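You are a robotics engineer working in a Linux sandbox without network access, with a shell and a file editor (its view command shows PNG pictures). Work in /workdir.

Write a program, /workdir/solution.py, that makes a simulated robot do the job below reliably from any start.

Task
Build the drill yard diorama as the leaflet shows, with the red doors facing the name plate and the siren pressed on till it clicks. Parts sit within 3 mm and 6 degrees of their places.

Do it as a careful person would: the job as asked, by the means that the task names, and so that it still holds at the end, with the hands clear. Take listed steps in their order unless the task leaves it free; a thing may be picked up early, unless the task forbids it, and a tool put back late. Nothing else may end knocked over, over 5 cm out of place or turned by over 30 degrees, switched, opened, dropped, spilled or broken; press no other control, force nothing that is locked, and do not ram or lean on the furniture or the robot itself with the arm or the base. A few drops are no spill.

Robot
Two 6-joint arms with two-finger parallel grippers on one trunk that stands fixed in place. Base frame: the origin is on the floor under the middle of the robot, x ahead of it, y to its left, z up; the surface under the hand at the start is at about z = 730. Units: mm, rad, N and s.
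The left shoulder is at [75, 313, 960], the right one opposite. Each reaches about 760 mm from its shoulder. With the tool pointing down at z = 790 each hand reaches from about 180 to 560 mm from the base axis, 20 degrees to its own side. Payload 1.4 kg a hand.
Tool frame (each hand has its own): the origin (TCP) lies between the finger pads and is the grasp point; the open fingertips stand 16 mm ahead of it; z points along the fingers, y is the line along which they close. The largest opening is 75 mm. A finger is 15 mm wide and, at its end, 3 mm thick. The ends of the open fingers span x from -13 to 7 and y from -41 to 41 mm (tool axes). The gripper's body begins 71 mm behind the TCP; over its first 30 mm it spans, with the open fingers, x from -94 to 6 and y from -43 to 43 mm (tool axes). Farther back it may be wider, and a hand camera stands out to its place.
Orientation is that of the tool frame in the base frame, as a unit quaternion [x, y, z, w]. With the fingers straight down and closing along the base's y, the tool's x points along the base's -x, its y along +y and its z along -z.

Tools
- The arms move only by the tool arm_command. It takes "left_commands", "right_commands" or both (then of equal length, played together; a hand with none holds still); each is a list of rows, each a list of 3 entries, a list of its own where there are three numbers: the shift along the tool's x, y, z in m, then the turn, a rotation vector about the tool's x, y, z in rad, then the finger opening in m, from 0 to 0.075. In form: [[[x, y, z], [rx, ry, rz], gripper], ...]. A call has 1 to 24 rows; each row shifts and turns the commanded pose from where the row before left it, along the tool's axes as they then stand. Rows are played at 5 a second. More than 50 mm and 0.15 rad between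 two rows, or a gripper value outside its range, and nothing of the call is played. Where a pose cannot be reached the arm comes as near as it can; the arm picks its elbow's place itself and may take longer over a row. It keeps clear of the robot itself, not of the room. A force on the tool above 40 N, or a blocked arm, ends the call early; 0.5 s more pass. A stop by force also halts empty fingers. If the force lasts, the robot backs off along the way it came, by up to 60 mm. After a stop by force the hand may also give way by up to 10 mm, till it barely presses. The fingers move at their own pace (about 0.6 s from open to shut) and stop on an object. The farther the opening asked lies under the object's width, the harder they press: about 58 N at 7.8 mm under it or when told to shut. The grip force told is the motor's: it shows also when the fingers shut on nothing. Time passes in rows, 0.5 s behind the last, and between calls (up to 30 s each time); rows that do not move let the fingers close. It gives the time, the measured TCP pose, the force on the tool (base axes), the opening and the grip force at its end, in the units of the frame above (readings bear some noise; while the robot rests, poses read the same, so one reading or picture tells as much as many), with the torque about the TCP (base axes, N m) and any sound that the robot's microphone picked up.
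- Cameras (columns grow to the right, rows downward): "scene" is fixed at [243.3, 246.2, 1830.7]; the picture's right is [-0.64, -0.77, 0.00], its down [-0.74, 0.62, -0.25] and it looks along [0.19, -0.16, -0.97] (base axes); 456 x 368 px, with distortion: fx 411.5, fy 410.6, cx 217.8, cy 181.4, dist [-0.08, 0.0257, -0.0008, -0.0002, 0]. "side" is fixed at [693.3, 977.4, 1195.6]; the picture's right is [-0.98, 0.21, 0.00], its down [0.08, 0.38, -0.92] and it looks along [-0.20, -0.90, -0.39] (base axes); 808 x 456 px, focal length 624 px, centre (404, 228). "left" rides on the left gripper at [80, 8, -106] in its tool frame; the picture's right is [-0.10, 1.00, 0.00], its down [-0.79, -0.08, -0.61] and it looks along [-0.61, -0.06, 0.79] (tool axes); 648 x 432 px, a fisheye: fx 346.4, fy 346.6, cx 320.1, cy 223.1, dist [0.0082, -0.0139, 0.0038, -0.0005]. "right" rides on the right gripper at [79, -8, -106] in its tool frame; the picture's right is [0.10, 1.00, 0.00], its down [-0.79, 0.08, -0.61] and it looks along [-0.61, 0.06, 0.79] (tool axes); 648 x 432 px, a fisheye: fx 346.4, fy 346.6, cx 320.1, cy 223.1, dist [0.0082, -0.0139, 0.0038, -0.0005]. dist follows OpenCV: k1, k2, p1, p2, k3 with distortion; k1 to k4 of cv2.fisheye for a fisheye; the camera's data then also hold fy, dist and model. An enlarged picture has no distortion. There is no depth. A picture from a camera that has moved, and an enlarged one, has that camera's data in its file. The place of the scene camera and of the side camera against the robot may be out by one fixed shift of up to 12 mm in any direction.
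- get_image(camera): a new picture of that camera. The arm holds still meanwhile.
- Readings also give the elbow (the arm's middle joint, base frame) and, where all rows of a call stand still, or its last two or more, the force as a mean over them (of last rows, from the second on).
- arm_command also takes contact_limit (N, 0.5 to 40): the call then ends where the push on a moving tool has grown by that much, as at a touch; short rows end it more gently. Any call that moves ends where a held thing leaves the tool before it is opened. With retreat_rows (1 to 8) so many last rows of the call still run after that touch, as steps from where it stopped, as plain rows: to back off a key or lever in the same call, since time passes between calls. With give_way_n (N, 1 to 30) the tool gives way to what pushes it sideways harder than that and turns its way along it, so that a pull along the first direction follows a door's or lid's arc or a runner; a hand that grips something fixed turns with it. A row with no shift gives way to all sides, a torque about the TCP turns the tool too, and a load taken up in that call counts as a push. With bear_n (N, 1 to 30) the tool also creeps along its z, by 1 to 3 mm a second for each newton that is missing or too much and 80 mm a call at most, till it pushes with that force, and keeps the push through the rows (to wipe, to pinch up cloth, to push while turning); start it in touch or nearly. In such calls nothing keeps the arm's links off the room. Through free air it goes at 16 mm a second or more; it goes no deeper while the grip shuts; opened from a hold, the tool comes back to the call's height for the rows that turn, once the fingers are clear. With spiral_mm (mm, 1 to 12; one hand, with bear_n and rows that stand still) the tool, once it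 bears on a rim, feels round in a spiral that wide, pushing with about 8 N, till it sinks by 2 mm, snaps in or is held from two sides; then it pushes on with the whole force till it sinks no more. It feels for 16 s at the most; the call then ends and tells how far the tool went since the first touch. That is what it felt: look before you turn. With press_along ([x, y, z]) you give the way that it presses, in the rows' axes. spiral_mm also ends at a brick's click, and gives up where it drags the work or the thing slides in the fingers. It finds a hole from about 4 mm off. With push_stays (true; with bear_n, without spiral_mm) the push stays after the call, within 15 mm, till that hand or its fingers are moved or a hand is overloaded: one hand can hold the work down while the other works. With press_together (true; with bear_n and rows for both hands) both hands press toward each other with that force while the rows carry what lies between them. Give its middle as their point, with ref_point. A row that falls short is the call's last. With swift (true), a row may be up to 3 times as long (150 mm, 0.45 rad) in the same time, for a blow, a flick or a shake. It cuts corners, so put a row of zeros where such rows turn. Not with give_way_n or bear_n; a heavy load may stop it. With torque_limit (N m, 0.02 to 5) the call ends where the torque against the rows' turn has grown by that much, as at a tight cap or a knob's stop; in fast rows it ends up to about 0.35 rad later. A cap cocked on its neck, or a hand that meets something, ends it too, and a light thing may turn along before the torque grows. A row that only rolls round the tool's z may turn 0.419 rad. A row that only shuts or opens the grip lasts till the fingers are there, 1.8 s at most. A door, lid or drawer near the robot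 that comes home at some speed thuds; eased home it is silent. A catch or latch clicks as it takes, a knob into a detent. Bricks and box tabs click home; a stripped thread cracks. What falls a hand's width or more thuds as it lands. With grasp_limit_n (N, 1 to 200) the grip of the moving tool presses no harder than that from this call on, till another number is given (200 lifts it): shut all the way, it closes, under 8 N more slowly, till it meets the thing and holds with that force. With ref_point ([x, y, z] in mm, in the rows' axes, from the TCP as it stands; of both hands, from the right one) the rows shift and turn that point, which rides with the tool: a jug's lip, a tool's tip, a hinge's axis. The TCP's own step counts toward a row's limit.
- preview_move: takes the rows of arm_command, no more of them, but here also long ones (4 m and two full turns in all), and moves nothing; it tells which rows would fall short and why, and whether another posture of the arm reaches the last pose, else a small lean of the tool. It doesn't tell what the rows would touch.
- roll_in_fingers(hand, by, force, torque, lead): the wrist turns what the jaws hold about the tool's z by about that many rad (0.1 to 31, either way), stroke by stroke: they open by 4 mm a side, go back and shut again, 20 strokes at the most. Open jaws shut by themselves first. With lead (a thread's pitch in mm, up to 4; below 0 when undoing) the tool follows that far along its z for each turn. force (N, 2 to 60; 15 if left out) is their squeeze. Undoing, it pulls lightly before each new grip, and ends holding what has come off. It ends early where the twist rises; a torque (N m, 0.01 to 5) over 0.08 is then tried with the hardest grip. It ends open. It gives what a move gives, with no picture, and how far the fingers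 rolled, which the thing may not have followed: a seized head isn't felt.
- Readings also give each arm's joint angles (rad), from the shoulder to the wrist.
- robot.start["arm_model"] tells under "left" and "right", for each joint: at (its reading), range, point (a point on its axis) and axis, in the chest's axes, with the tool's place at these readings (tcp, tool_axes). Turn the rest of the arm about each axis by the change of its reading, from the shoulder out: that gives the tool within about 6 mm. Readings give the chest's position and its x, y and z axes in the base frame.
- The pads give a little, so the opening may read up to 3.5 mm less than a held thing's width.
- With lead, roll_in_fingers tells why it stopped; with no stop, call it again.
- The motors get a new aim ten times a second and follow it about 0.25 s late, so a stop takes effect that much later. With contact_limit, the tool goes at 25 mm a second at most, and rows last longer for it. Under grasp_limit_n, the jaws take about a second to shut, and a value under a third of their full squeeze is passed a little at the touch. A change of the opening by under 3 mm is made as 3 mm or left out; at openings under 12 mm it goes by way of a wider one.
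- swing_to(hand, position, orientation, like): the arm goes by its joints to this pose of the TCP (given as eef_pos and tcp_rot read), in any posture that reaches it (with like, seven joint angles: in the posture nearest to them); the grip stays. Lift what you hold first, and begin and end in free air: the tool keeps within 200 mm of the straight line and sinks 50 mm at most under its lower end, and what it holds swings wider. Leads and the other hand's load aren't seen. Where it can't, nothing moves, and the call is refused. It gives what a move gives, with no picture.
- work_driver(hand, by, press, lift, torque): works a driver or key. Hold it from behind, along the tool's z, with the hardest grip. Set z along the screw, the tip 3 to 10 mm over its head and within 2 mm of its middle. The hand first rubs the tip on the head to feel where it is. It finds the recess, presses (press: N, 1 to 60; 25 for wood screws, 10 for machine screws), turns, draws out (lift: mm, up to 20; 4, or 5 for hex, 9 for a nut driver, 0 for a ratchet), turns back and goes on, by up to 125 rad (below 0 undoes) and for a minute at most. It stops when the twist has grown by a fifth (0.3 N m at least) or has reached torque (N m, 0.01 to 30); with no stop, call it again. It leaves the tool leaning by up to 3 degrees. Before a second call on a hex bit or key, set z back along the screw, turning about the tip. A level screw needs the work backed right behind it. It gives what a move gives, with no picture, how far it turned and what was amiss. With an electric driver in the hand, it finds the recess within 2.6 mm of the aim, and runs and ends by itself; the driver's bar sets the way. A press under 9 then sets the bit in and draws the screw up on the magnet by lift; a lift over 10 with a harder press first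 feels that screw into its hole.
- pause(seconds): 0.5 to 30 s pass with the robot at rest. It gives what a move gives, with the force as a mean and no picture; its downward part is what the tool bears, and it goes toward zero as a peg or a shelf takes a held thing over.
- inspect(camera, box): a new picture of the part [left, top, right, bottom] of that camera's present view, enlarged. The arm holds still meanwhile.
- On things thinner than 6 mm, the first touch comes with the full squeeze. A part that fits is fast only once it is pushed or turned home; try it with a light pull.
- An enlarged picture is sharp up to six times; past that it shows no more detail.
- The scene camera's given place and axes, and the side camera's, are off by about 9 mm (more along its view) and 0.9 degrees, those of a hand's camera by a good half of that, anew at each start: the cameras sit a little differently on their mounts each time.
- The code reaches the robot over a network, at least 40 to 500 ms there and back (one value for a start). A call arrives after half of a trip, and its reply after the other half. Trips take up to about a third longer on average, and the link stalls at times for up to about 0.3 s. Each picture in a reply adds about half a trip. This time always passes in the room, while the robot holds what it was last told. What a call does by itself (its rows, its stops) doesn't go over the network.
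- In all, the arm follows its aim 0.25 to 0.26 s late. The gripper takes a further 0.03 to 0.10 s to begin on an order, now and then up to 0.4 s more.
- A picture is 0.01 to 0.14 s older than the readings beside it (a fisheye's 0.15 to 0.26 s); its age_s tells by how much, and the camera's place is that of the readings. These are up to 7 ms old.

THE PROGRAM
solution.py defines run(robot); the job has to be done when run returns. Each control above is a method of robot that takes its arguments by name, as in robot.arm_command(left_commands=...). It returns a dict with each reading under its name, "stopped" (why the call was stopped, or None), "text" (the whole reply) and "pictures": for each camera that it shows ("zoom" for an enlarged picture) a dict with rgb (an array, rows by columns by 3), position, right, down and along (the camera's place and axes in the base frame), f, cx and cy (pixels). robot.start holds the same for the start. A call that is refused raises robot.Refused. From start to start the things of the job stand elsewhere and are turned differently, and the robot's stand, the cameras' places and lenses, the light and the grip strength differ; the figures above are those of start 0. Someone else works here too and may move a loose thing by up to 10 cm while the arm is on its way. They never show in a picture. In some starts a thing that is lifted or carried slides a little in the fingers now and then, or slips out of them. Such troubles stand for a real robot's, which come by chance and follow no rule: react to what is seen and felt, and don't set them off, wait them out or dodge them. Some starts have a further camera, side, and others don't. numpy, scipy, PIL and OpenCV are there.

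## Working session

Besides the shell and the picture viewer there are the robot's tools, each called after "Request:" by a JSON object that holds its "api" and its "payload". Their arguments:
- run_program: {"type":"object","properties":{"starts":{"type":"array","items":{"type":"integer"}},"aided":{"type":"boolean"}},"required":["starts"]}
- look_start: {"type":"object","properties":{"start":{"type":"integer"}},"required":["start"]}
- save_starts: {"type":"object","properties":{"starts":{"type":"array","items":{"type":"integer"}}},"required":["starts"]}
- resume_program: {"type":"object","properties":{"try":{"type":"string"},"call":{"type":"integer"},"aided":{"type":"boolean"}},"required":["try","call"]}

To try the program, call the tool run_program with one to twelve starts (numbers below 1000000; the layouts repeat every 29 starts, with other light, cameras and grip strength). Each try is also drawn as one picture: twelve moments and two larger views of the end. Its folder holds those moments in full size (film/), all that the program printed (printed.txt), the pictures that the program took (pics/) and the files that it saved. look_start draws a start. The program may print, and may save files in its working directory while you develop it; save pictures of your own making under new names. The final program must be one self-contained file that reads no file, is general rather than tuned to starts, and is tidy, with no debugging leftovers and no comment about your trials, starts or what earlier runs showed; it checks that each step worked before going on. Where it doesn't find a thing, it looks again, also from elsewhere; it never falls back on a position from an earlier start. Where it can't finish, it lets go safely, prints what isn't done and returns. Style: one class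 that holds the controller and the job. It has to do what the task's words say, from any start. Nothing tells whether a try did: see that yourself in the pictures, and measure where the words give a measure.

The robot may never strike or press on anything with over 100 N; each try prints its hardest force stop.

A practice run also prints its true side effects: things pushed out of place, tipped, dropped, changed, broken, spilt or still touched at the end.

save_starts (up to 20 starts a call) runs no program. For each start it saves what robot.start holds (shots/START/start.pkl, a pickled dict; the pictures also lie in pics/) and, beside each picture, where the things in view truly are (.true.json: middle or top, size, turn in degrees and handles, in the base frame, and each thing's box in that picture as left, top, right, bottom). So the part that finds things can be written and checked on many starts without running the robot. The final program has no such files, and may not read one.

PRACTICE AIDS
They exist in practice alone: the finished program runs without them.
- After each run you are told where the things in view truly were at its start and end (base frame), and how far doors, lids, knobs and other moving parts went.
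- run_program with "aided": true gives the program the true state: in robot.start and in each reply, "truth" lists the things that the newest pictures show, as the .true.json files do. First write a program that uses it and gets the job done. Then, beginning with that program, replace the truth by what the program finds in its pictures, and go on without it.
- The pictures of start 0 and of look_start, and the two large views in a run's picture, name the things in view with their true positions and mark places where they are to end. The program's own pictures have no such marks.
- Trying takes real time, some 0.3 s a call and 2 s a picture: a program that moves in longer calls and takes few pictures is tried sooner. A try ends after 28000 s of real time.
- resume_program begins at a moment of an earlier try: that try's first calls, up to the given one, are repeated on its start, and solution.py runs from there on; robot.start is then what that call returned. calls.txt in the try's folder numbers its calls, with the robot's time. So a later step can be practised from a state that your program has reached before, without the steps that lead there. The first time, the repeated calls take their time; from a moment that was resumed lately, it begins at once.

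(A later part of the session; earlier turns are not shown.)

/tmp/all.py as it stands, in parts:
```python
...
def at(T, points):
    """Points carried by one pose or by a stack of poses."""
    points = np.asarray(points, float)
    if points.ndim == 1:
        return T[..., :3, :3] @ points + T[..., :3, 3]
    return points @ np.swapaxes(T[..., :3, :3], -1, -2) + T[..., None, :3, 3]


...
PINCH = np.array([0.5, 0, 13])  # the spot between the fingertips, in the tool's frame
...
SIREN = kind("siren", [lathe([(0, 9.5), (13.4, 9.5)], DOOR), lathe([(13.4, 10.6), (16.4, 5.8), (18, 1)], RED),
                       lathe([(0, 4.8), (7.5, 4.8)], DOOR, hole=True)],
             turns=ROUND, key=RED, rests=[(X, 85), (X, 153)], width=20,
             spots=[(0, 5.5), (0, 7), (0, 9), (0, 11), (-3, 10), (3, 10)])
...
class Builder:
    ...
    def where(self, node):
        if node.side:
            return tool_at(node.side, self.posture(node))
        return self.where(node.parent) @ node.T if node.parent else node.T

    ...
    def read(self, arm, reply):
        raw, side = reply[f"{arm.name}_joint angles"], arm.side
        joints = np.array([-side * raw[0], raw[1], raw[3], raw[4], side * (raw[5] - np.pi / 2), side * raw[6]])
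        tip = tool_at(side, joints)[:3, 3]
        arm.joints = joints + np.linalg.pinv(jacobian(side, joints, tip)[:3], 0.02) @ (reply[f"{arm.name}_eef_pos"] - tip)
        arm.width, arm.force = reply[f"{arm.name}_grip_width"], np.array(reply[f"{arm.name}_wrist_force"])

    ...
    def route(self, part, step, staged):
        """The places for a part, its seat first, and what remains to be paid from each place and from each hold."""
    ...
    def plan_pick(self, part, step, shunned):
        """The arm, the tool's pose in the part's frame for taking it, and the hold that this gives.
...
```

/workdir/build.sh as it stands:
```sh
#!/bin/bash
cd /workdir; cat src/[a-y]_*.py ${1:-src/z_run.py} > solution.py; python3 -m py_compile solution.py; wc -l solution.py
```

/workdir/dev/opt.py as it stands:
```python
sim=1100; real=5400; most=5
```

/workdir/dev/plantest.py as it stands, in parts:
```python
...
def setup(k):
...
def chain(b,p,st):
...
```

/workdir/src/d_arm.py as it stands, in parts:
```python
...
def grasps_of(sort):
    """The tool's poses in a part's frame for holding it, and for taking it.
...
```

```bash
cd /workdir; cat src/g_look.py
```

```text
    # ------------------------------------------------------------ looking

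    def picture(self, camera, points=None):
        """A new picture, enlarged on the points if there are any."""
        if points is None:
            picture = self.robot.get_image(camera=camera.name)["pictures"][camera.name]
        else:
            camera.lens.T = self.where(camera)
            pixels, size = project(camera.lens, points), np.array(camera.lens.rgb.shape[1::-1])
            half = np.minimum(max(np.ptp(pixels, axis=0).max() / 2, size[0] / 12), size / 2)
            middle = np.clip((pixels.min(0) + pixels.max(0)) / 2, half, size - half)
            picture = self.enlarged(camera, middle, half)
        view = view_of(picture)
        view.T, view.cast = self.where(camera), camera.lens.cast
        return view

    def enlarged(self, camera, middle, half):
        frame = [int(round(edge)) for edge in (*(middle - half), *(middle + half))]
        return self.robot.inspect(camera=camera.name, box=frame)["pictures"]["zoom"]

    def around(self, thing, margin):
        low, high = thing.sort.form.low - margin, thing.sort.form.high + margin
        return at(self.where(thing), list(itertools.product(*zip(low, high))))

    def take_in(self, view, camera, node, form, others, least):
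        """Fit a node's form in a picture and, if at least so much of it matches, believe the fit."""
        view.T, T = self.where(camera), self.where(node)
        pivot = T[:3, 3]
        slopes = self.slopes(node, pivot) - self.slopes(camera, pivot)
        result = fit(view, [(form, T)], others, pivot, slopes @ self.doubt @ slopes.T + spread(0.02, 0.005))
        good, node.absent = result.match >= least and result.edges >= 12, result.match < 0.13 and result.edges > 40
        if good and node.sort and node.sort.width:
            shown, colours = agreement(view, node.sort, result.motion @ T, others)
            good = shown > 0.08 and colours > 0.4
        if good:
            self.correct(slopes, result.twist, result.information)
            view.T = self.where(camera)
        return good

    def observe(self, view, camera, thing):
        others = self.scenery(camera, thing)
        good = self.take_in(view, camera, thing, thing.sort.form, others, 0.25 if thing.sort.width else 0.2)
        if good and thing.sort.width and thing.parent is self.board:
            self.stand(thing)
        if good and thing.sort.key == BRICK:
            self.read_faces(view, thing, others)
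        return good

    def look(self, camera, *subjects, points=None):
        """Take a picture and fit what it shows. Returns the picture and, for each subject, whether it is there."""
        view = self.picture(camera, points)
        return view, self.study(view, camera, *subjects)

    def study(self, view, camera, *subjects):
        forms = self.scenery(camera)
        balance(view, forms, next(k for k, (form, _) in enumerate(forms) if form is BOARD.form))
        camera.lens.cast = view.cast
        seen = {}
        resting = [part for part in self.parts if part.known and not part.parent.side]
        for thing in (self.base, self.board, *subjects, *resting):
            if thing.known and id(thing) not in seen and self.in_view(view, thing):
                seen[id(thing)] = bool(self.observe(view, camera, thing))
        for part in resting[::-1]:
            if camera.parent and seen.get(id(part)) is False and self.gone(view, camera, part):
                self.lose(part)
                self.search(view, camera, part.T[:3, 3], 140)
        return [seen.get(id(subject), False) for subject in subjects]

    def gone(self, view, camera, part):
        """Whether a part's place is in plain view and shows something else."""
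        T = self.where(part)
        if any(other.parent is part for other in self.parts) or norm(T[:3, 3] - view.T[:3, 3]) > 10 * part.sort.width + 100:
            return False
        shown, colours = agreement(view, part.sort, T, self.scenery(camera, part))
        return shown > 0.7 and (part.absent or colours < 0.25)

    def in_view(self, view, thing):
        return inside(view, project(view, self.around(thing, 0))).any() or not thing.sort.width

    def read_faces(self, view, part, others):
        """Weigh each wall in view as bare, with a window or with doors, by how red it is."""
        T, eye = self.where(part), view.T[:3, 3]
        half = part.sort.form.high[:2].round()
        across = (-5.5, 5.5) if part.plain is STOREY else (-28, -14, 14, 28)
        for face in (0, 1, 2, 3) if part.plain is STOREY else (0, 2):
            wall = T @ spin(Z, face * np.pi / 2) @ shift(0, -half[1 - face % 2], 0)
            spots = at(wall, [(x + dx, -0.2, z) for x in across for dx in (-2, 0, 2) for z in range(19, 34, 2)])
            rays, distance = unit(spots - eye), norm(spots - eye)
            facing = (rays @ wall[:3, 1]).mean()
            shown = (cast(others, eye, rays)[0] > distance) & inside(view, project(view, spots), 2)
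            if facing > 0.17 and shown.mean() > 0.45:
                red = np.median(seen_tints(view, spots[None, shown], 0.5)[0, :, 1])
                weight = min(1, facing * 25 * view.f[0] / distance.mean() / 14) ** 2
                part.faces[face] += weight * ((np.clip(red, 0.1, 0.9) - np.array([0.51, 0.1, 0.9])) / 0.13).clip(-3, 3) ** 2
        self.identify(part)

    def identify(self, part):
        """Tell a storey's sort, or the side of the doors, if the walls seen so far leave no doubt."""
        bare, window, door = part.faces.T
        if part.plain is SHELL:
            options = [(door[k] + bare[2 - k], HOUSE, k) for k in (0, 2)]
        elif part.plain is STOREY:
            options = [(bare.sum() - bare[k] + door[k], GROUND, k) for k in range(4)] + [(window.sum(), WINDOW, 0)]
        else:
            return
        (least, sort, face), second = sorted(options, key=lambda option: option[0])[:2]
        if second[0] - least > 6:
            part.sort, part.T = sort, part.T @ spin(Z, face * np.pi / 2)
            part.faces = np.roll(part.faces, -face, 0)

    def vantages(self, arm, target, distances):
        """Free postures that have a point in the hand camera's view, and what each costs."""
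        poses = [shift(target) @ spin(Z, yaw * DEG) @ spin(Y, -lean * DEG) @ DOWN @ shift(aside, 0, -distance)
                 for yaw in range(-165, 180, 15) for lean in (-15, 0, 15, 30) for aside in (0, 70) for distance in distances]
        postures = joints_for(arm.side, np.array(poses))
        costs = strain(postures - self.offsets(arm))
        postures, costs = postures[costs < 1], costs[costs < 1]
        free = self.gaps(arm, postures, hand_balls(75, 75), self.obstacles()) > 38
        return postures[free], costs[free] + 0.1 * np.abs(postures[free] - self.posture(arm)).max(1)

    def walk_round(self, part):
        """Look at the walls of a part that have not been seen yet."""
        T = self.where(part)
        middle, options = at(T, part.sort.middle), []
        normals = np.array([(T @ spin(Z, face * np.pi / 2))[:3, 1] for face in range(4)])
        unseen = np.exp(-np.ptp(part.faces, axis=1) / 4) * ((1, 1, 1, 1) if part.sort is STOREY else (1, 0, 1, 0))
        for arm in self.arms:
            postures, costs = self.vantages(arm, middle, (110, 170))
            eyes = at(tool_at(arm.side, postures), arm.camera.T[:3, 3])
            facing = unit(middle - 28 * normals - eyes[:, None])[..., None, :] @ normals[..., None]
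            clear = np.array([cast(self.scenery(self.scene, part), middle, unit(eye - middle)[None])[2][0] < 0 for eye in eyes])
            gains = np.clip((facing[..., 0, 0] - 0.17) / 0.25, 0, 1) @ unseen * clear
            options += [(gain - 0.3 * cost + 0.05 * np.random.random(), arm, posture)
                        for gain, cost, posture in zip(gains, costs, postures)]
        if not options:
            raise RuntimeError(f"no hand gets near the {part.sort.name}")
        _, arm, posture = max(options, key=lambda option: option[0])
        self.travel(arm, posture, 75)
        self.check(arm, part)

    def check(self, arm, part):
        """Look closely at a loose part, and write it off if it is not there."""
        self.loosen(part, 3, 4)
        believed = self.where(part)
        there = self.look(arm.camera, part)[1][0]
        if part.known and (part.sort is BUTT or part.sort is SIREN):
            there |= self.reconsider(arm.camera, part)
        if not there:
            if close(believed, self.where(part), 8, 8):
                self.lose(part)
            raise RuntimeError(f"the {part.sort.name} is not where it was")

    def reconsider(self, camera, part):
        """A small round part looks much the same however it lies, so try all its ways in an enlarged picture."""
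        view, sort, T = self.picture(camera, self.around(part, 18)), part.sort, self.where(part)
        ways = [way for rest in sort.rests
                for _, way in guesses(view, sort, rest, self.level_at(at(T, sort.middle)), 8, self.ground())]
        ways += [way @ about(sort.middle, np.r_[0, 0, 0, np.pi * X]) for way in (T, *ways) if abs(way[2, 2]) < 0.5]
        others = self.scenery(camera, part)
        score, way = max((self.rate(view, sort, way, others) for way in ways), key=lambda pair: pair[0])
        if score > 1.05 * self.rate(view, sort, T, others)[0] and way[:3, 2] @ T[:3, 2] < 0.9:
            self.move_node(part, way, spread(2, 3), self.board)
        return self.observe(view, camera, part)

    def stand(self, part):
        """Take in that a loose part which is about in one of its rests, and all over one level, lies flat on it."""
        T, sort = self.where(part), part.sort
        middle, levels = at(T, sort.middle), [self.level_at(corner)[2] for corner in self.around(part, 3)]
        ups = np.array([rest @ sort.turns for rest in sort.rests])[..., 2, :3].reshape(-1, 3) @ T[:3, :3].T
        miss = np.r_[0, 0, 0, np.cross(ups[ups[:, 2].argmax()], self.where(self.board)[:3, 2])]
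        miss[2] = np.mean(levels) - at(about(middle, miss) @ T, sort.corners)[:, 2].min()
        socketed = sort is POST and T[2, 2] > 0.9
        if np.ptp(levels) < 1.5 and abs(miss[2]) < 12 and ups[:, 2].max() > 0.98 and not socketed:
            slopes = self.slopes(part, middle) - self.slopes(self.board, middle)
            information = np.linalg.inv(spread((100, 100, 0.6), (1, 1, 100)))
            pull = np.linalg.inv(slopes @ self.doubt @ slopes.T)
            self.correct(slopes, np.linalg.solve(information + pull, information @ miss), information)

    def lose(self, part):
        part.T = self.where(part)
        part.known, part.parent, part.hints, part.sought = False, None, [part.T], 0
        part.sort, part.faces = part.plain, np.zeros((4, 3))
        for arm in self.arms:
            if arm.load is part:
                arm.load = None
        for step in self.steps:
            if step.part is part or step.below and not step.below.part:
                step.part = None

    def ground(self):
        return [(thing.sort.form, self.where(thing)) for thing in (self.table, self.board, self.base)]

    def level_at(self, point):
        """The point on the table, the board or the base that lies over or under a point."""
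        top = np.r_[point[:2], TABLE_Z + 100]
        return top - Z * min(cast(self.ground(), top, -Z[None])[0][0], 100)

    def rate(self, view, sort, T, others, pivot=None, prior=spread((3, 3, 4), (6, 6, 7))):
        """Fit a guess. Returns how well it then explains the picture, and the pose."""
        result = fit(view, [(sort.form, T)], others, T[:3, 3] if pivot is None else pivot, prior, 200)
        shown, colours = agreement(view, sort, result.motion @ T, others)
        return result.match * colours**2 * min(1, shown / 0.6), result.motion @ T

    def search(self, view, camera, centre, half):
        """Find missing parts in a picture, within so far of a centre."""
        ground = self.ground()
        for ways, least in ((slice(0, 1), 0.33), (slice(None), 0.24)):
            missing, others = [part for part in self.parts if not part.known], self.scenery(camera)
            known = [(form, T) for form, T in others if not any(form is flat for flat, _ in ground)]
            found = []
            for sort in {id(part.sort): part.sort for part in missing}.values():
                poses = [T for part in missing if part.sort is sort for T in part.hints]
                level = np.r_[centre[:2], TABLE_Z + BOARD_HEIGHT + sort.middle[2]]
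                for spot in patches(view, sort, level, half, known, 4 + 4 * (sort.key in (BRICK, STONE))):
                    for rest in sort.rests if sort.round else sort.rests[ways]:
                        drawn = guesses(view, sort, rest, self.level_at(spot), max(0.7 * sort.radius, 12), ground)
                        poses += [T for score, T in drawn if score > 0.3]
                found += [(*self.rate(view, sort, T, others), sort) for T in poses]
            for score, T, sort in sorted(found, key=lambda item: -item[0]):
                part = next((part for part in missing if part.sort is sort and not part.known), None)
                core = at(T, sort.skin * 0.7 + sort.middle * 0.3)[None]
                if part and score > least and gap_to(self.obstacles(self.board, self.table, self.base), core)[0] > 0:
                    self.move_node(part, T, spread(3, 4), self.board)
                    self.observe(view, camera, part)

    def find_base(self, camera):
        """Find the base; the board under it lies where the base stood at first."""
        view, first = self.picture(camera), not self.board.known
        board = shift(460, 0, TABLE_Z) @ spin(Z, -np.pi / 2) if first else self.where(self.board)
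        prior = spread(10, (3, 3, 6)) if camera.parent else spread((8, 8, 3), (0.5, 0.5, 6))
        fits = [(fit(view, [(BASE.form, T)], self.scenery(camera), T[:3, 3], prior), T) for _, T in
                guesses(view, BASE, BASE.rests[0], at(board, Z * BOARD_HEIGHT), (200, 300), [(BOARD.form, board)], 5)]
        result, T = max(fits, key=lambda pair: pair[0].match)
        T = result.motion @ T
        T = shift(*T[:2, 3], board[2, 3]) @ spin(Z, np.arctan2(T[1, 0], T[0, 0]))
        if first:
            self.move_node(self.board, T, spread((25, 25, 5), (0.1, 0.1, 2)))
        mm, degrees = (1.5, 0.4) if first else (8, 2)
        self.move_node(self.base, T @ shift(0, 0, BOARD_HEIGHT), spread((mm, mm, 0.1), (0.03, 0.03, degrees)), self.board)
        self.table.known = True
        self.base.known = self.look(camera, self.base, points=None if camera.parent else self.around(self.base, 70))[1][0]
        self.board.known = self.table.known = self.base.known or not first

    def find_leaflet(self, view, camera):
        """The leaflet is in the arms' way, and its pictures must not be taken for parts."""
        starts = [self.where(self.board) @ shift(x, 0, 0) @ LEAFLET_SITE for x in range(-120, 121, 60)]
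        others, prior = self.scenery(camera, self.leaflet), spread((12, 35, 2), (0.1, 1, 6))
        result, T = max(((fit(view, [(LEAFLET.form, T)], others, T[:3, 3], prior), T) for T in starts),
                        key=lambda pair: pair[0].match * min(pair[0].edges, 100))
        if result.match > 0.35:
            self.move_node(self.leaflet, result.motion @ T, spread(5, 1), self.board)

    def overview(self):
        """Search the whole workplace as the scene camera sees it, joined from enlarged pictures."""
        for arm in self.arms:
            self.park(arm)
        whole = self.picture(self.scene)
        size = np.array(whole.rgb.shape[1::-1])
        area = at(self.where(self.board), level_grid(Z * 30, WORKPLACE, 30).reshape(-1, 3))
        pixels = project(whole, area)
        pixels = pixels[inside(whole, pixels)]
        half = size / 2 / np.clip(0.9 * norm(area - whole.T[:3, 3]).mean() / whole.f[0], 1, 6)
        counts = np.ceil(np.ptp(pixels, axis=0) / (1.9 * half)).astype(int)
        middles = [(pixels.min(0) + pixels.max(0)) / 2 + (np.array(index) - (counts - 1) / 2) * 1.9 * half
                   for index in np.ndindex(*counts)]
        view = mosaic(whole, [view_of(self.enlarged(self.scene, np.clip(middle, half, size - half), half))
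                              for middle in middles if (abs(pixels - middle) < half * 0.85).all(1).any()])
        self.study(view, self.scene)
        if not self.leaflet.known:
            self.find_leaflet(view, self.scene)
        self.search(view, self.scene, self.where(self.board)[:3, 3], abs(self.where(self.board)[:2, :2]) @ WORKPLACE)

    def calibrate(self, arm):
        """Find the hand's camera by the fingers, and the joints' offsets by the base from three sides."""
        target, taken = at(self.where(self.base), (-70 * arm.side, 0, BASE_HEIGHT)), []
        for _ in range(3):
            postures, costs = self.vantages(arm, target, (130, 190))
            if not len(postures):
                return
            spans = [norm((postures - other) * (3, 2, 2, 2, 2, 1)) for other in taken]
            taken.append(postures[((np.min(spans, 0) if taken else abs(postures[:, 5])) - 2 * costs).argmax()])
            self.travel(arm, taken[-1], 75)
            view = self.picture(arm.camera)
            self.take_in(view, arm.camera, arm, fingers(round(arm.width)), self.scenery(self.scene), 0.25)
            self.study(view, arm.camera)
            self.search(view, arm.camera, target, 260)

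    def seek_base(self):
        """Look for the base from above and, if the arms hide it there, with their own cameras."""
        for arm in self.arms:
            self.park(arm)
        self.find_base(self.scene)
        for arm in self.arms:
            if not self.base.known:
                self.travel(arm, joints_for(arm.side, shift(320, 50 + 90 * arm.side, 1000) @ DOWN))
                self.find_base(arm.camera)
                self.park(arm)
        if not self.base.known:
            raise RuntimeError("the base is not to be seen")

    def survey(self):
        for post, site in zip(self.parts[-2:], HOLDER_SITES):
            post.hints = [self.where(self.board) @ shift(*site, BOARD_HEIGHT)]
        self.overview()
        for arm in self.arms:
            self.calibrate(arm)
        self.surveyed = True

    def seek(self, part):
        """Look for a missing part where it was last, then from above, then all over the workplace."""
        part.sought += 1
        spots = [T[:3, 3] for T in part.hints] + [None]
        spots += list(at(self.where(self.board), [(x, y, 20) for x in (330, -330, 120, -120) for y in (-110, 110)]))
        for spot in spots:
            if part.known:
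                return
            if spot is None:
                self.overview()
                continue
            spot, options = self.level_at(spot), []
            for arm in self.arms:
                postures, costs = self.vantages(arm, spot, (170, 230))
                steep = (tool_at(arm.side, postures) @ arm.camera.T)[:, 2, 2]
                options += [(cost, arm, posture) for cost, posture in zip(costs + 2 * steep, postures)]
            if options:
                _, arm, posture = min(options, key=lambda option: option[0])
                self.travel(arm, posture, 75)
                self.search(self.look(arm.camera)[0], arm.camera, spot, 220)
```

```bash
cd /workdir; cat src/h_plan.py src/i_hands.py; 
```

```text
    # ------------------------------------------------------------ planning

    def costs_at(self, arm, part, places, grasps, least=1.2):
        """What each grasp costs at each place, in each of the part's like turns; infinite where it cannot be made."""
        tools = places[:, None, None] @ part.sort.turns[:, None] @ grasps
        size, tools = tools.shape[:3], tools.reshape(-1, 4, 4)
        costs = np.where(tools[:, 2, 2] < 0.1, 1.5 * (1 + tools[:, 2, 2]), np.inf)
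        level = 1 - (tools[:, 2, :3] @ unit(PINCH - arm.camera.T[:3, 3])) ** 2
        costs += part.sort.round * 5 * np.maximum(level - 0.45, 0)  # a level view tells little of where a small part is
        still = np.eye(4)
        stages = ((still, still), (still, shift(0, 0, -45)), (shift(0, 0, 24), still))
        for lift, back in stages:
            left = np.isfinite(costs)
            costs[left] += 0.4 * strain(joints_for(arm.side, lift @ tools[left] @ back) - self.offsets(arm))
        hand, obstacles = hand_balls(part.sort.width, opening_for(part.sort)), self.obstacles(part)
        for lift, back in stages:
            left = np.isfinite(costs)
            gaps = self.gaps(arm, joints_for(arm.side, lift @ tools[left] @ back), hand, obstacles)
            costs[left] += np.where(gaps > least, 2.5 * np.maximum(1 - gaps / 10, 0) ** 2, np.inf)
        return costs.reshape(size)

    def put_costs(self, arm, part, places, holds, least=1.2):
        """The same for places of which the first is the seat. The siren is pressed on there, which needs a stiff arm."""
        costs = self.costs_at(arm, part, places, holds, least)
        if part.sort is SIREN:
            tools = places[0] @ part.sort.turns[:, None] @ holds
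            slopes = jacobian(arm.side, joints_for(arm.side, tools), tools[..., :3, 3])[..., :3, :]
            softness = norm((slopes * slopes[..., 2:, :] / STIFFNESS).sum(-1))
            costs[0] += 3 * np.fmax(softness - 3, 0) ** 2
        return costs

    def free_spots(self, part):
        """Points on the board, well apart, with room for a part."""
        sort, board = part.sort, self.where(self.board)
        spots = at(board, [(x, y, BOARD_HEIGHT) for x in range(-330, 331, 15) for y in range(-120, 121, 15)])
        room = gap_to(self.obstacles(part, self.board, self.table), spots[:, None] + Z * 15, most=200)
        edge = (BOARD.form.high[:2] - abs(at(inv(board), spots)[:, :2])).min(1)
        holder = norm(spots[:, :2] - at(board, (*np.mean(HOLDER_SITES, 0), 0))[:2]) - 50
        reach = norm(sort.form.high[:2])
        merit = np.minimum(np.minimum(room, holder) - reach, 45) - 0.03 * norm(spots[:, :2] - (330, 0))
        merit[(np.minimum(room, holder) < reach + 8) | (edge < 0.7 * reach + 4)] = -np.inf
        chosen = []
        while len(chosen) < 10 and np.isfinite(merit.max()):
            chosen.append(spots[merit.argmax()])
            merit[norm(spots - chosen[-1]) < 65] = -np.inf
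        return chosen

    def stations(self, part):
        """Poses in which a part can be set down to be taken anew; a post stands safely only in a socket."""
        sort = part.sort
        if sort is POST:
            return [self.seat(step) for step in self.steps if step.sort is POST and not step.part]
        upright = self.where(part)[2, 2] > 0.9 and not part.parent.side
        rests = sort.rests[:1] if upright else [T for T in sort.rests if abs(T[2, 2]) < 0.1 or T[2, 2] > 0.9]
        return [shift(spot) @ spin(Z, yaw * DEG) @ shift(-at(rest, sort.middle) * (1, 1, 0)) @ rest
                for spot in self.free_spots(part) for rest in rests
                for yaw in range(0, 360 // len(sort.turns) if rest[2, 2] > 0.9 else 360, 30)]

    def route(self, part, step, staged):
        """The places for a part, its seat first, and what remains to be paid from each place and from each hold."""
        places = np.array([self.seat(step)] + (self.stations(part) if staged else []))
        grasps = grasps_of(part.sort)
        costs = np.array([self.put_costs(arm, part, places, grasps.holds).min(1) for arm in self.arms])
        remaining = np.r_[0, np.full(len(places) - 1, np.inf)]
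        for _ in range(4):
            onward = (costs + remaining[:, None]).min(1) + grasps.costs
            remaining[1:] = (costs + onward[:, None]).min((0, 2))[1:] + REGRASP
        return Bag(places=places, remaining=remaining, onward=onward)

    def plan_pick(self, part, step, shunned):
        """The arm, the tool's pose in the part's frame for taking it, and the hold that this gives.

        Ways of taking it that are like the shunned ones, which have been tried, come last.
        """
        grasps = grasps_of(part.sort)
        here = np.array([self.costs_at(arm, part, self.where(part)[None], grasps.takes)[0] for arm in self.arms])
        tools = self.where(part) @ part.sort.turns[:, None] @ grasps.takes
        for tool in shunned:
            here += 1.5 * np.exp(4 * ((tools * tool)[..., :3, :3].sum((-1, -2)) - 3))
        for staged in (False, True):
            costs = here + grasps.extra + self.route(part, step, staged).onward[:, None, grasps.settled]
            if costs.min() < REGRASP + 2:
                break
        if not np.isfinite(costs.min()):
            raise RuntimeError(f"no hand can take the {part.sort.name} to its place")
        side, way, grasp = np.unravel_index(costs.argmin(), costs.shape)
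        way = part.sort.turns[way]
        return self.arms[side], way @ grasps.takes[grasp], way @ grasps.holds[grasps.settled[grasp]]

    def plan_put(self, arm, step):
        """Where the load goes, held as it is: the node that bears it, the pose in that node's frame and the fit."""
        part = arm.load
        for staged in (False, True):
            route = self.route(part, step, True) if staged else Bag(places=self.seat(step)[None], remaining=np.zeros(1))
            costs = self.put_costs(arm, part, route.places, inv(part.T)[None], 0)[..., 0] + route.remaining[:, None]
            if costs.min() < REGRASP + 2:
                break
        if not np.isfinite(costs.min()):
            raise RuntimeError(f"there is no place for the {part.sort.name}")
        place, way = np.unravel_index(costs.argmin(), costs.shape)
        flat = place and part.sort is not POST
        bearer, depth, play = (self.board, 0, 6) if flat else (self.bearer(step), step.depth, step.play)
        return Bag(bearer=bearer, site=inv(self.where(bearer)) @ route.places[place] @ part.sort.turns[way],
                   depth=depth, play=play)

    def bearer(self, step):
        return step.below.part if step.below else self.base

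    def seat(self, step):
        return self.where(self.bearer(step)) @ step.site

    # ------------------------------------------------------------ handling

    def backed(self, part, tool):
        """The tool's pose, in a part's frame, drawn back till the fingertips are clear of the part."""
        return tool @ shift(0, 0, -min(34 - at(inv(tool), part.sort.corners)[:, 2].min(), 65))

    def pick(self, part, step):
        sort = part.sort
        shunned = list(self.tried)
        for _ in range(3):
            arm, take, hold = self.plan_pick(part, step, shunned)
            planned = self.where(part)
            self.tried = shunned + [planned @ take]
            self.travel(arm, joints_for(arm.side, planned @ self.backed(part, take)), opening_for(sort))
            self.check(arm, part)
            if part.sort is not sort:
                raise RuntimeError(f"that is no {sort.name}")
            if close(planned, self.where(part), 8, 8) and np.isfinite(
                    self.costs_at(arm, part, self.where(part)[None], take[None], 0.5)[0, 0, 0]):
                break
        else:
            raise RuntimeError(f"the {sort.name} is hard to get at")
        self.line(arm, self.where(part) @ self.backed(part, take), shift(0, 0, 1) @ self.where(part) @ take)
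        self.loosen(part, 1, 1.5)
        if not self.look(arm.camera, part)[1][0]:
            raise RuntimeError(f"the {sort.name} is not between the fingers")
        for left in (3, 2, 1, 0):
            turns, miss = self.nudge(arm, self.where(arm) @ shift(PINCH), self.where(part) @ take @ shift(PINCH),
                                     (1.2, 1 + take[2, 3] / 30, 2, 2))
            if miss > 12 or miss > 5 and not left:
                raise RuntimeError(f"the fingers do not get round the {sort.name}")
            if miss < 1.6 or not (left and turns.any()):
                break
            self.follow(arm, self.posture(arm) + turns, pace=8)
        self.grip(arm, 0, grasp_limit_n=CARRYING_GRIP)
        if not -4.5 < arm.width - sort.width < 7:
            raise RuntimeError(f"the fingers have not met the {sort.name}")
        off = inv(self.where(arm)) @ self.where(part) @ take  # shutting takes away all of it but two shifts and a swing
        off = np.r_[at(off, PINCH) - PINCH, turn_of(off)] * (1, 0, 1, 0, 1, 0)
        arm.load, arm.hold, part.clicked = part, about(PINCH, off) @ inv(hold), False
        self.move_node(part, self.where(arm) @ arm.hold, spread(0.01, 0.001), arm)
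        self.line(arm, shift(0, 0, 24) @ self.where(arm))
        self.see_load(arm, None, spread(1, 2) if np.allclose(take, hold) else spread(5, 7))
        arm.hold = part.T

    def fit_load(self, view, arm, hold, doubt):
        """Fit the load from one way of lying in the fingers, out of which it may have slid down or swung."""
        sort, tool = arm.load.sort, self.where(arm)
        T, pivot, aside = tool @ hold, at(tool, PINCH), unit(np.cross(tool[:3, 1], Z))
        prior = doubt + spread((0.6, 0.35, 3), (1, 5, 1), np.c_[aside, tool[:3, 1], np.cross(aside, tool[:3, 1])])
        score, found = self.rate(view, sort, T, self.scenery(arm.camera, arm.load), pivot, prior)
        if sort.round:  # its size in the picture does not tell its distance well enough
            ray, pull = unit(at(found, sort.middle) - view.T[:3, 3]), np.linalg.inv(prior[:3, :3])
            found = shift(-ray * (ray @ pull @ (at(found @ inv(T), pivot) - pivot)) / (ray @ pull @ ray)) @ found
        return score, inv(tool) @ alike(sort, found, T)

    def see_load(self, arm, bearer=None, doubt=0):
        """Find how the load lies in the fingers now, and where its bearer is."""
        part, beside = arm.load, [self.base, bearer or self.base]
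        view, there = self.look(arm.camera, *beside)
        if part.sort.round:
            view = self.look(arm.camera, *beside, points=self.around(part, 16))[0]
        score, hold = self.fit_load(view, arm, arm.hold, doubt)
        if score < 0.7 * part.score or not close(hold, arm.hold, 3, 8):
            down = -Z @ self.where(arm)[:3, :3] * (1, 0, 1)
            slips = [shift(down * drop) @ about(PINCH, np.r_[0, 0, 0, Y * swing * DEG]) @ arm.hold for drop, swing in SLIPS]
            best = max((self.fit_load(view, arm, way, 0) for way in (hold, *slips)), key=lambda pair: pair[0])
            score, hold = best if best[0] > 1.15 * score + 0.04 else (score, hold)
            if score < 0.04:
                raise RuntimeError(f"the {part.sort.name} is not to be seen in the fingers")
            arm.hold = hold
        part.T, part.score = hold, score
        if bearer and bearer is not self.board and not (bearer.known and any(there)):
            self.base.known = there[0]
            raise RuntimeError(f"the place for the {part.sort.name} is not to be seen")

    def put(self, arm, step):
        """Set the load into its seat or, if it is not held rightly for that, down on the board."""
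        part = arm.load
        for _ in range(3):
            target, planned = self.plan_put(arm, step), part.T
            self.travel(arm, joints_for(arm.side, self.over(target, target.depth + 16) @ inv(part.T)))
            self.see_load(arm, target.bearer)
            if close(planned, part.T, 4, 6):
                break
        for farther in (0, 0, 2, -4, 6, -8):  # how far the load is from the camera is least certain, so vary that
            arm.hold = shift(farther * unit(PINCH - arm.camera.T[:3, 3])) @ arm.hold
            self.aim(arm, target)
            if self.lower(arm, target):
                return self.release(arm, target.bearer)
        raise RuntimeError(f"the {part.sort.name} does not go into its place")

    def over(self, target, height):
        return shift(0, 0, height) @ self.where(target.bearer) @ target.site

    def aim(self, arm, target):
        """Bring the load to hover where the lifting joint alone will lower it into the mouth of its seat."""
        part = arm.load

        def hover():
            mouth = self.over(target, target.depth)
            way = self.sinking(arm, mouth[:3, 3])[1]
            return shift(-HOVER * way) @ alike(part.sort, mouth, self.where(part)), way

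        self.line(arm, hover()[0] @ inv(part.T))
        for left in range(6, -1, -1):
            self.see_load(arm, target.bearer)
            goal, way = hover()
            turns, miss = self.nudge(arm, self.where(part), goal, (target.play / 3, 2, 1.4, 1.1), way)
            if miss < 2.2 - 0.08 * left or not (left and turns.any()):
                return
            self.follow(arm, self.posture(arm) + turns, pace=8)

    def lower(self, arm, target):
        """Let the load down and, if it has found the mouth, push it home. Returns whether it is home."""
        part = arm.load
        drop = self.where(part)[2, 3] - self.over(target, target.depth)[2, 3] + 4
        self.follow(arm, self.posture(arm) + drop * self.sinking(arm, self.where(part)[:3, 3])[0], pace=4, free=False)
        for left, most in ((2, 2), (1, 3.2), (0, 2 + target.depth / 3)):
            self.see_load(arm, target.bearer)
            aside, above, askew = misfit(part.sort, self.where(part), self.over(target, 0))
            if part.sort is SIREN and target.depth and aside < target.play + 0.8 and -1 < above < target.depth - 2.8:
                return self.press(arm)
            if aside < target.play + 0.6 and above < most and askew < 5:
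                return True
            if aside > target.play + 0.3 or not left:
                return False
            goal = alike(part.sort, self.over(target, -2.5), self.where(part))
            turns, _ = self.nudge(arm, self.where(part), goal, (0.8, 0.8, 1.2, 1.5))
            self.follow(arm, self.posture(arm) + turns, pace=4, free=False)

    def press(self, arm):
        """Push the load straight down, harder and harder, till it clicks. Returns whether it has stayed on its pin."""
        part = arm.load
        self.grip(arm, 0, grasp_limit_n=PRESSING_GRIP)
        rest, start = arm.joints + arm.sag, self.where(part)[:3, 3]
        yielding = -jacobian(arm.side, self.posture(arm), start)[2] / STIFFNESS
        for force in range(5, 48, 3):
            if not self.attempt(self.send, arm, [rest + force * yielding] * 2) or part.clicked or arm.force[2] > 36:
                break
            moved = self.where(part)[:3, 3] - start
            if norm(moved[:2]) > 3 + force / 8 or moved[2] < -6 - force / 6:
                self.send(arm, [rest] * 2)
                return False
        return True

    def release(self, arm, bearer):
        part = arm.load
        self.ease(arm)
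        T, tool = self.where(part), inv(part.T)
        self.grip(arm, opening_for(part.sort))
        self.move_node(part, T, spread(1.5, 2), bearer)
        arm.load, self.tried = None, []
        self.line(arm, self.where(part) @ self.backed(part, tool))
        self.check(arm, part)

    def withdraw(self, arm):
        """After a setback: write off a load that has gone, and get the hand into free air."""
        if arm.load and arm.width < 3:
            self.lose(arm.load)
        if not arm.load and arm.opening < 30:
            self.grip(arm, min(75, max(arm.width + 20, 35)))
        if np.abs(arm.joints - PARKED[arm.name]).max() > 0.1 and self.where(arm)[2, 3] < TABLE_Z + 280:
            back = joints_for(arm.side, shift(0, 0, 4) @ self.where(arm) @ shift(0, 0, -40))
            if not arm.load and np.isfinite(strain(back - self.offsets(arm))):
                self.follow(arm, back, 14)
            else:
                self.rise(arm, 25)

    def set_down(self, arm):
        """Give a load up: lay it on a free spot of the board, turned as it is held."""
        part, R = arm.load, pose(self.where(arm.load)[:3, :3])
        places = np.array([shift(spot - Z * at(R, part.sort.corners)[:, 2].min()) @ R for spot in self.free_spots(part)])
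        tool = places[self.costs_at(arm, part, places, inv(part.T)[None], 0)[:, 0, 0].argmin()] @ inv(part.T)
        self.travel(arm, joints_for(arm.side, shift(0, 0, 24) @ tool))
        self.line(arm, tool)
        self.release(arm, self.board)
```

```bash
cd /workdir; cat src/j_job.py src/z_run.py dev/tail_dev.py dev/trace.py
```

```text
    # ------------------------------------------------------------ the steps

    def candidates(self, step):
        """The parts not yet built in that may be the one for a step, likeliest first."""
        plain = {id(HOUSE): SHELL, id(GROUND): STOREY, id(WINDOW): STOREY}.get(id(step.sort), step.sort)
        parts = [part for part in self.parts
                 if (part.sort is step.sort or part.sort is plain) and not any(part is s.part for s in self.steps)]
        seat = self.seat(step)[:3, 3]
        return sorted(parts, key=lambda part: (
            not part.known, part.sort is not step.sort,
            -part.faces[:, 1].sum() * (step.sort is GROUND), norm(self.where(part)[:3, 3] - seat)))

    def seated(self, part, step):
        """Tick a step off if the part sits in its place."""
        aside, above, askew = misfit(part.sort, self.where(part), self.seat(step))
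        if aside < 2.6 and -4 < above < 4 and askew < 4.5 and (step.sort is not SIREN or part.clicked):
            self.move_node(part, alike(part.sort, self.seat(step), self.where(part)),
                           spread((0.4, 0.4, 0.2), (0.2, 0.2, 0.8)), self.bearer(step))
            step.part = part
        return step.part is part

    def advance(self, step):
        """Do the next thing that a step needs."""
        arm = next((arm for arm in self.arms if arm.load), None)
        if arm:
            return self.put(arm, step)
        parts = self.candidates(step)
        if not parts:
            for part in self.parts:
                if part.plain is STOREY and not any(part is s.part for s in self.steps):
                    part.sort, part.faces = STOREY, np.zeros((4, 3))
            raise RuntimeError(f"none of the storeys looks like a {step.sort.name}")
        part = parts[0]
        lost = next((other for other in self.parts if not other.known and not other.sought), None)
        if part.known and part.sort is step.sort and self.seated(part, step):
            return
        if lost or not part.known:
            if not lost and part.sought > 1:
                raise RuntimeError(f"the {part.sort.name} is nowhere to be seen")
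            self.seek(lost or part)
        elif part.sort is not step.sort:
            self.walk_round(part)
        else:
            self.pick(part, step)

    def review(self):
        """Look the whole diorama over from the front, and strike out any step whose part has left its seat."""
        arm, bearers = self.arms[0], [step.below for step in self.steps]
        tops = [step for step in self.steps if not any(step is below for below in bearers)]
        postures, costs = self.vantages(arm, at(self.where(self.base), (0, -40, 70)), (170, 230))
        facing = (tool_at(arm.side, postures) @ arm.camera.T)[:, :3, 2] @ self.where(self.base)[:3, 1]
        self.travel(arm, postures[(costs - 2 * facing).argmin()])
        self.look(arm.camera)
        for step in tops:
            if step.part:
                self.loosen(step.part, 2, 3)
                self.look(arm.camera, step.part, points=self.around(step.part, 25))
            if step.part:
                part, step.part = step.part, None
                self.seated(part, step)
        self.reviewed = all(step.part for step in self.steps)

    def proceed(self):
        step = next((step for step in self.steps if not step.part), None)
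        if not self.base.known:
            self.seek_base()
        elif not self.surveyed:
            self.survey()
        elif step:
            self.advance(step)
        else:
            self.review()

    def attempt(self, action, *arguments):
        """Do something; if it goes wrong, say so and return False."""
        try:
            action(*arguments)
        except Exception as trouble:
            print(f"Setback: {trouble}")
            return False
        return True

    def build(self):
        setbacks = []
        for _ in range(120):
            done = sum(bool(step.part) for step in self.steps)
            if self.reviewed or len(setbacks) > 24 or setbacks.count(done) > 9:
                break
            if not self.attempt(self.proceed):
                setbacks.append(done)
                for arm in self.arms:
                    self.attempt(self.withdraw, arm)
        for arm in self.arms:
            if arm.load:
                self.attempt(self.set_down, arm)
            self.attempt(self.park, arm)
        undone = [step.sort.name for step in self.steps if not step.part]
        print(f"Not in place: {', '.join(undone)}." if undone else "The diorama is built.")


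def run(robot):
    Builder(robot).build()


def run(robot):
    import sys, time, traceback; sys.path.insert(0,'/workdir/dev')
    import rec
    exec(open('/workdir/dev/trace.py').read(),globals())
    opt={}; exec(open('/workdir/dev/opt.py').read(),globals(),opt)
    t0=time.time(); c0=time.process_time(); r=rec.Rec(robot,opt.get('sim',1200),opt.get('real',4000)); B,say=traced(r); b=B(r); b._most=opt.get('most',99)
    try:
        if 'setup' in opt: opt['setup'](b)
        b.build()
    except BaseException: say(traceback.format_exc()); print(traceback.format_exc()[-60:])
    print('done',sum(bool(s.part) for s in b.steps),'real %d cpu %d sim %d'%(time.time()-t0,time.process_time()-c0,r.time))
"""Development tracer: exec'd in the solution's namespace."""
import time as _t, traceback as _tb, pickle as _pk
_NAMES={'tower ground storey':'ground storey','tower window storey':'window storey','tower roof deck':'roof deck','model pump house':'pump house','pump house roof':'roof','model water butt':'water butt','model lantern post':'lantern post','model siren':'siren','diorama base':'base'}
def traced(robot,out='trace.txt'):
    np.set_printoptions(precision=1,suppress=True,linewidth=200)
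    F=open(out,'w'); D=[0]
    def say(*a): print('%3d %5.0f'%(robot.n,robot.time),' '*D[0],*a,file=F,flush=True)
    def nm(a):
        if isinstance(a,Bag): return a.name if hasattr(a,'name') else a.sort.name if getattr(a,'sort',None) else ''
        return ''
    class Traced(Builder):
        pass
    def wrap(name,after=None):
        f=getattr(Builder,name)
        def g(s,*a,**k):
            say(name,*[nm(x) for x in a]); D[0]+=1
            try: r=f(s,*a,**k)
            except Exception as e:
                if D[0]==1: say('!!',repr(e),*([_tb.format_exc()] if type(e) is not RuntimeError else []))
                raise
            finally: D[0]-=1
            if after: after(s,r,*a)
            return r
        setattr(Traced,name,g)
    for n in 'seek_base set_down survey seek walk_round pick put aim lower press release withdraw review overview lose reconsider'.split(): wrap(n)
    def tilt(T): return np.arccos(np.clip(-T[2,2],-1,1))/DEG
    wrap('plan_pick',lambda s,r,part,step,_: say('  ->',r[0].name,'at',s.where(part)[:3,3],'pinch',at(r[1],PINCH),'tilt %.0f'%tilt(s.where(part)@r[1]),'askew'*(not np.allclose(r[1],r[2]))))
    wrap('plan_put',lambda s,r,arm,step: say('  ->',r.bearer.sort.name,s.over(r,0)[:3,3],'tilt %.0f'%tilt(s.over(r,0)@inv(arm.load.T))))
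    mis0=globals().get('_mis0') or misfit; globals()['_mis0']=mis0
    def mis1(sort,T,seat):
        r=mis0(sort,T,seat)
        if r[0]<30: say('  misfit',twist_between(seat,T)[:3],'%.1fd'%r[2])
        return r
    globals()['misfit']=mis1
    fits=[]; fit0=globals().get('_fit0') or fit; globals()['_fit0']=fit0
    def fit1(*a,**k):
        r=fit0(*a,**k); fits.append(r); return r
    globals()['fit']=fit1
    line=[]
    def take_in(s,view,camera,node,*a):
        g=Builder.take_in(s,view,camera,node,*a); r=fits[-1]; del fits[:]
        if r.edges>=12 and (node.parent is camera.parent or not g or norm(r.twist[:3])>1.5 or node is s.base or any(node is x for x in s._subj)):
            line.append('%s%s %.2f/%.0f %.1fmm %.1fd'%('' if g else 'NO ',nm(node)[:6],r.match,r.edges,norm(r.twist[:3]),norm(r.twist[3:])/DEG))
        return g
    Traced.take_in=take_in; Traced._subj=()
    def study(s,view,camera,*subj):
        s._subj=subj; s._view=view; del line[:]; r=Builder.study(s,view,camera,*subj); say('see',camera.name,'; '.join(line))
        _pk.dump((robot.n,view.T,view.f,view.c,[(t.sort.name,s.where(t)) for t in s.things()],camera.parent and (s.where(camera.parent),camera.parent.width)),S); S.flush()
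        return r
    Traced.study=study; S=open(out+'.pk','wb')
    def nudge(s,arm,now,goal,*a):
        r=Builder.nudge(s,arm,now,goal,*a); t=twist_between(now,goal)
        say('  miss',t[:3],t[3:]/DEG,'%.1f'%r[1],'step',(r[0]*1000).round().astype(int)); return r
    Traced.nudge=nudge
    def grip(s,arm,o,**k): Builder.grip(s,arm,o,**k); say('grip',o,'->',arm.width)
    Traced.grip=grip
    def send(s,arm,c,**k):
        Builder.send(s,arm,c,**k); snd=[l for l in robot.last['text'].split('\n') if 'heard' in l or 'reach' in l or 'short' in l]
        if snd or norm(arm.force)>5: say('  F',arm.force,s.where(arm)[:3,3],*snd)
    Traced.send=send
    def see_load(s,arm,*a):
        p=arm.load
        try: Builder.see_load(s,arm,*a)
        finally:
            if arm.load:
                say('  load %.2f'%p.score,at(p.T,p.sort.middle),'axis',(p.T[:3,2]*100).round().astype(int),'anchor',at(arm.hold,p.sort.middle))
                c=arm.camera; v=s._view; _pk.dump((robot.n,s.where(c),v.f,v.c,[(t.sort.name,s.where(t)) for t in s.things()],(s.where(arm),arm.width)),S); S.flush()
    Traced.see_load=see_load
    def attempt(s,*a):
        r=Builder.attempt(s,*a); s._bad=getattr(s,'_bad',0)+(not r)
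        if s._bad>getattr(s,'_most',99): raise robot.Cap('setbacks')
        return r
    Traced.attempt=attempt
    def search(s,*a):
        was=[p.known for p in s.parts]; Builder.search(s,*a)
        new=[(p.sort.name,at(s.where(p),p.sort.middle).round().astype(int).tolist(),round(float(s.where(p)[2,2]),2)) for p,w in zip(s.parts,was) if p.known and not w]
        if new: say('found',*new)
    Traced.search=search
    def seated(s,part,step):
        r=Builder.seated(s,part,step)
        if r: say('SEATED',part.sort.name)
        return r
    kinds={id(v):k for k,v in globals().items() if isinstance(v,Bag)}
    class P(_pk.Pickler):
        def persistent_id(self,o): return kinds.get(id(o))
    def advance(s,step):
        st={k:v for k,v in s.__dict__.items() if k!='robot' and k[0]!='_' and not callable(v)}; P(open('state_%03d.pk'%robot.n,'wb')).dump(st)
        return Builder.advance(s,step)
    Traced.advance=advance
    Traced.seated=seated
    return Traced,say
def restore(b,path):
    class U(_pk.Unpickler):
        def persistent_load(self,k): return globals()[k]
    b.__dict__.update(U(open(path,'rb')).load())
```

```bash
cd /workdir; ./build.sh dev/tail_dev.py; cat dev/plantest.py; cd dev; time python3 plantest.py 4
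```

```text
1806 solution.py
exec(open('/workdir/dev/lib.py').read())
class Fake:
    def __init__(s,k): s.start=tru.start(k)
def setup(k):
    b=Builder(Fake(k)); W=world(tru.truth(k)); z=spread(1,1)
    B=W[-1][1]; b.move_node(b.board,B,z); b.table.known=True
    b.move_node(b.base,[T for s,T in W if s is BASE][0],z,b.board)
    b.move_node(b.leaflet,B@LEAFLET_SITE,z,b.board)
    have=[(s,T) for s,T in W if s.width]
    if sum(s is POST for s,T in have)<2: have=[(s,T) for s,T in have if s is not POST]+[(POST,B@shift(*x,9)) for x in HOLDER_SITES]
    for p,st in zip(b.parts,b.steps):
        i=next((i for i,(s,T) in enumerate(have) if s is st.sort),None)
        if i is None: print('  no truth',st.sort.name); continue
        p.sort,T=have.pop(i); b.move_node(p,T,z,b.board)
    for a in b.arms: a.joints=np.array(PARKED[a.name],float)
    return b
def chain(b,p,st):
    msg=''
    for n in range(5):
        try:
            if not p.known: raise RuntimeError('?')
            arm,take,hold=b.plan_pick(p,st,[]); T=b.where(p)
            c1=b.costs_at(arm,p,T[None],take[None])[0,0,0]
            p.parent=arm; p.T=inv(hold); arm.load=p
            t=b.plan_put(arm,st); U=b.over(t,0)
            c2=b.costs_at(arm,p,U[None],hold[None])[0,0,0]
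            msg+=' %s%s%.0f,%.0f'%(arm.name[0].upper(),'*'*(not np.allclose(take,hold)),c1,c2)
            arm.load=None; b.move_node(p,U,spread(1,1),t.bearer)
            if misfit(p.sort,U,b.seat(st))[0]<1: return msg
        except RuntimeError as e: break
    b.move_node(p,b.seat(st),spread(1,1),b.bearer(st)); p.sort=st.sort
    for a in b.arms: a.load=None
    return msg+' FAIL'
if __name__=='__main__':
  drop=sys.argv[1]=='drop'
  for k in map(int,sys.argv[1+drop:]):
    b=setup(k); msg=''; t0=time.time(); rng=np.random.default_rng(k)
    for p,st in zip(b.parts,b.steps):
        msg+=' |'+st.sort.name.split()[-1][:4]
        if drop and p.known:
            a,c=b.where(p)[:3,3],b.seat(st)[:3,3]
            for _ in range(200):
                i=rng.integers(len(p.sort.rests)); r=p.sort.rests[i]; q=b.level_at(a+(c-a)*rng.random()+rng.normal(size=3)*40)
                T=shift(q)@spin(Z,rng.random()*6.3)@shift(-at(r,p.sort.middle)*(1,1,0))@r
                if gap_to(b.obstacles(p),at(T,p.sort.corners)[None]+Z*1.5)[0]>0.5: break
            b.move_node(p,T,spread(1,1),b.board); msg+='[%d %d,%d,%d]'%(i,*q)
        m=chain(b,p,st)
        msg=msg+m if not drop or 'FAIL' in m else msg[:msg.rindex('[')]+'%d:%d'%(i,m.count(',')) if p.known else msg
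        st.part=p
    print(k,msg,'%.0fs'%(time.time()-t0),flush=True)
4  |butt R0,0 |hous R0,0 R0,0 |roof L1,1 |stor L0,0 |stor L0,0 |stor L*0,0 |deck L1,1 |sire L2,4 |post R3,3 |post R0,0 54s
real	0m55.247s
user	0m51.733s
sys	0m1.845s
```

```bash
cd /workdir/dev; cat > t22.py <<'E'
import sys
sys.argv=['x']; __name__='m'
exec(open('plantest.py').read())
b=setup(4)
for p,st in zip(b.parts,b.steps):
    t0=time.time()
    if st.sort is SIREN:
        print(b.where(p).round(2))
        arm,take,hold=b.plan_pick(p,st,[]); print(arm.name,'take tilt',np.degrees(np.arccos(-(b.where(p)@take)[2,2])),'hold tilt',np.degrees(np.arccos(-hold[2,2])),at(hold,PINCH),time.time()-t0)
        g=grasps_of(SIREN)
        for staged in (False,True):
            t0=time.time()
            r=b.route(p,st,staged); print(staged,r.onward.min(1),r.remaining.round(1),time.time()-t0)
        break
    m=chain(b,p,st); st.part=p; print(st.sort.name,m,'%.1f'%(time.time()-t0))
E
python3 t22.py
```

```text
water butt  R0,0 0.3
pump house  R0,0 R0,0 10.6
roof  L1,1 0.3
ground storey  L0,0 0.4
window storey  L0,0 0.2
window storey  L*0,0 0.1
roof deck  L1,1 0.2
[[   0.02    0.07   -1.    293.98]
 [  -1.      0.     -0.02 -103.84]
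 [   0.      1.      0.07  739.37]
 [   0.      0.      0.      1.  ]]
left take tilt 15.326682931669916 hold tilt 82.5 [-0.78  2.9  10.  ] 20.364053964614868
False [ 2.03 52.8 ] [0.] 0.20172333717346191
True [2.03 9.53] [ 0.   9.  19.2 19.3 19.3 19.2 19.2 17.1 20.1 19.7 20.2 18.9 19.2 19.2  9.  20.  21.1 21.1 20.1 20.1 19.3 20.7 20.1 19.7 19.7 18.3 20.1  9.  20.  20.4 21.1 20.1 18.3
 16.7 20.1 19.7 20.2 21.4 19.3 20.3 11.1 21.5 21.1 21.1 21.1 21.1 21.  21.1 20.7 20.1 20.1 18.3 20.1 11.2 20.  21.9 21.3 21.9 20.2 14.7 20.3 20.  19.7 20.1 20.1 20.1
 11.3 20.1 20.  20.3 21.1 21.1 15.  20.  19.7 20.5 20.8 21.8 20.2 15.2 21.3 22.1 22.  21.9 21.9 22.  22.  22.  20.7 20.1 20.1 25.6  9.  14.9 18.5 20.1 17.1 16.7 14.6
 14.6 14.6 21.1 21.1 21.1 14.6  9.  20.1 20.1 19.3 19.2 19.2 15.  14.6 14.6 19.9 20.6 19.9 16.7  9.  21.2 21.1 19.2 19.2 19.2 18.4 14.6 14.6 20.1 20.1 20.1 21.1] 20.404489040374756
```

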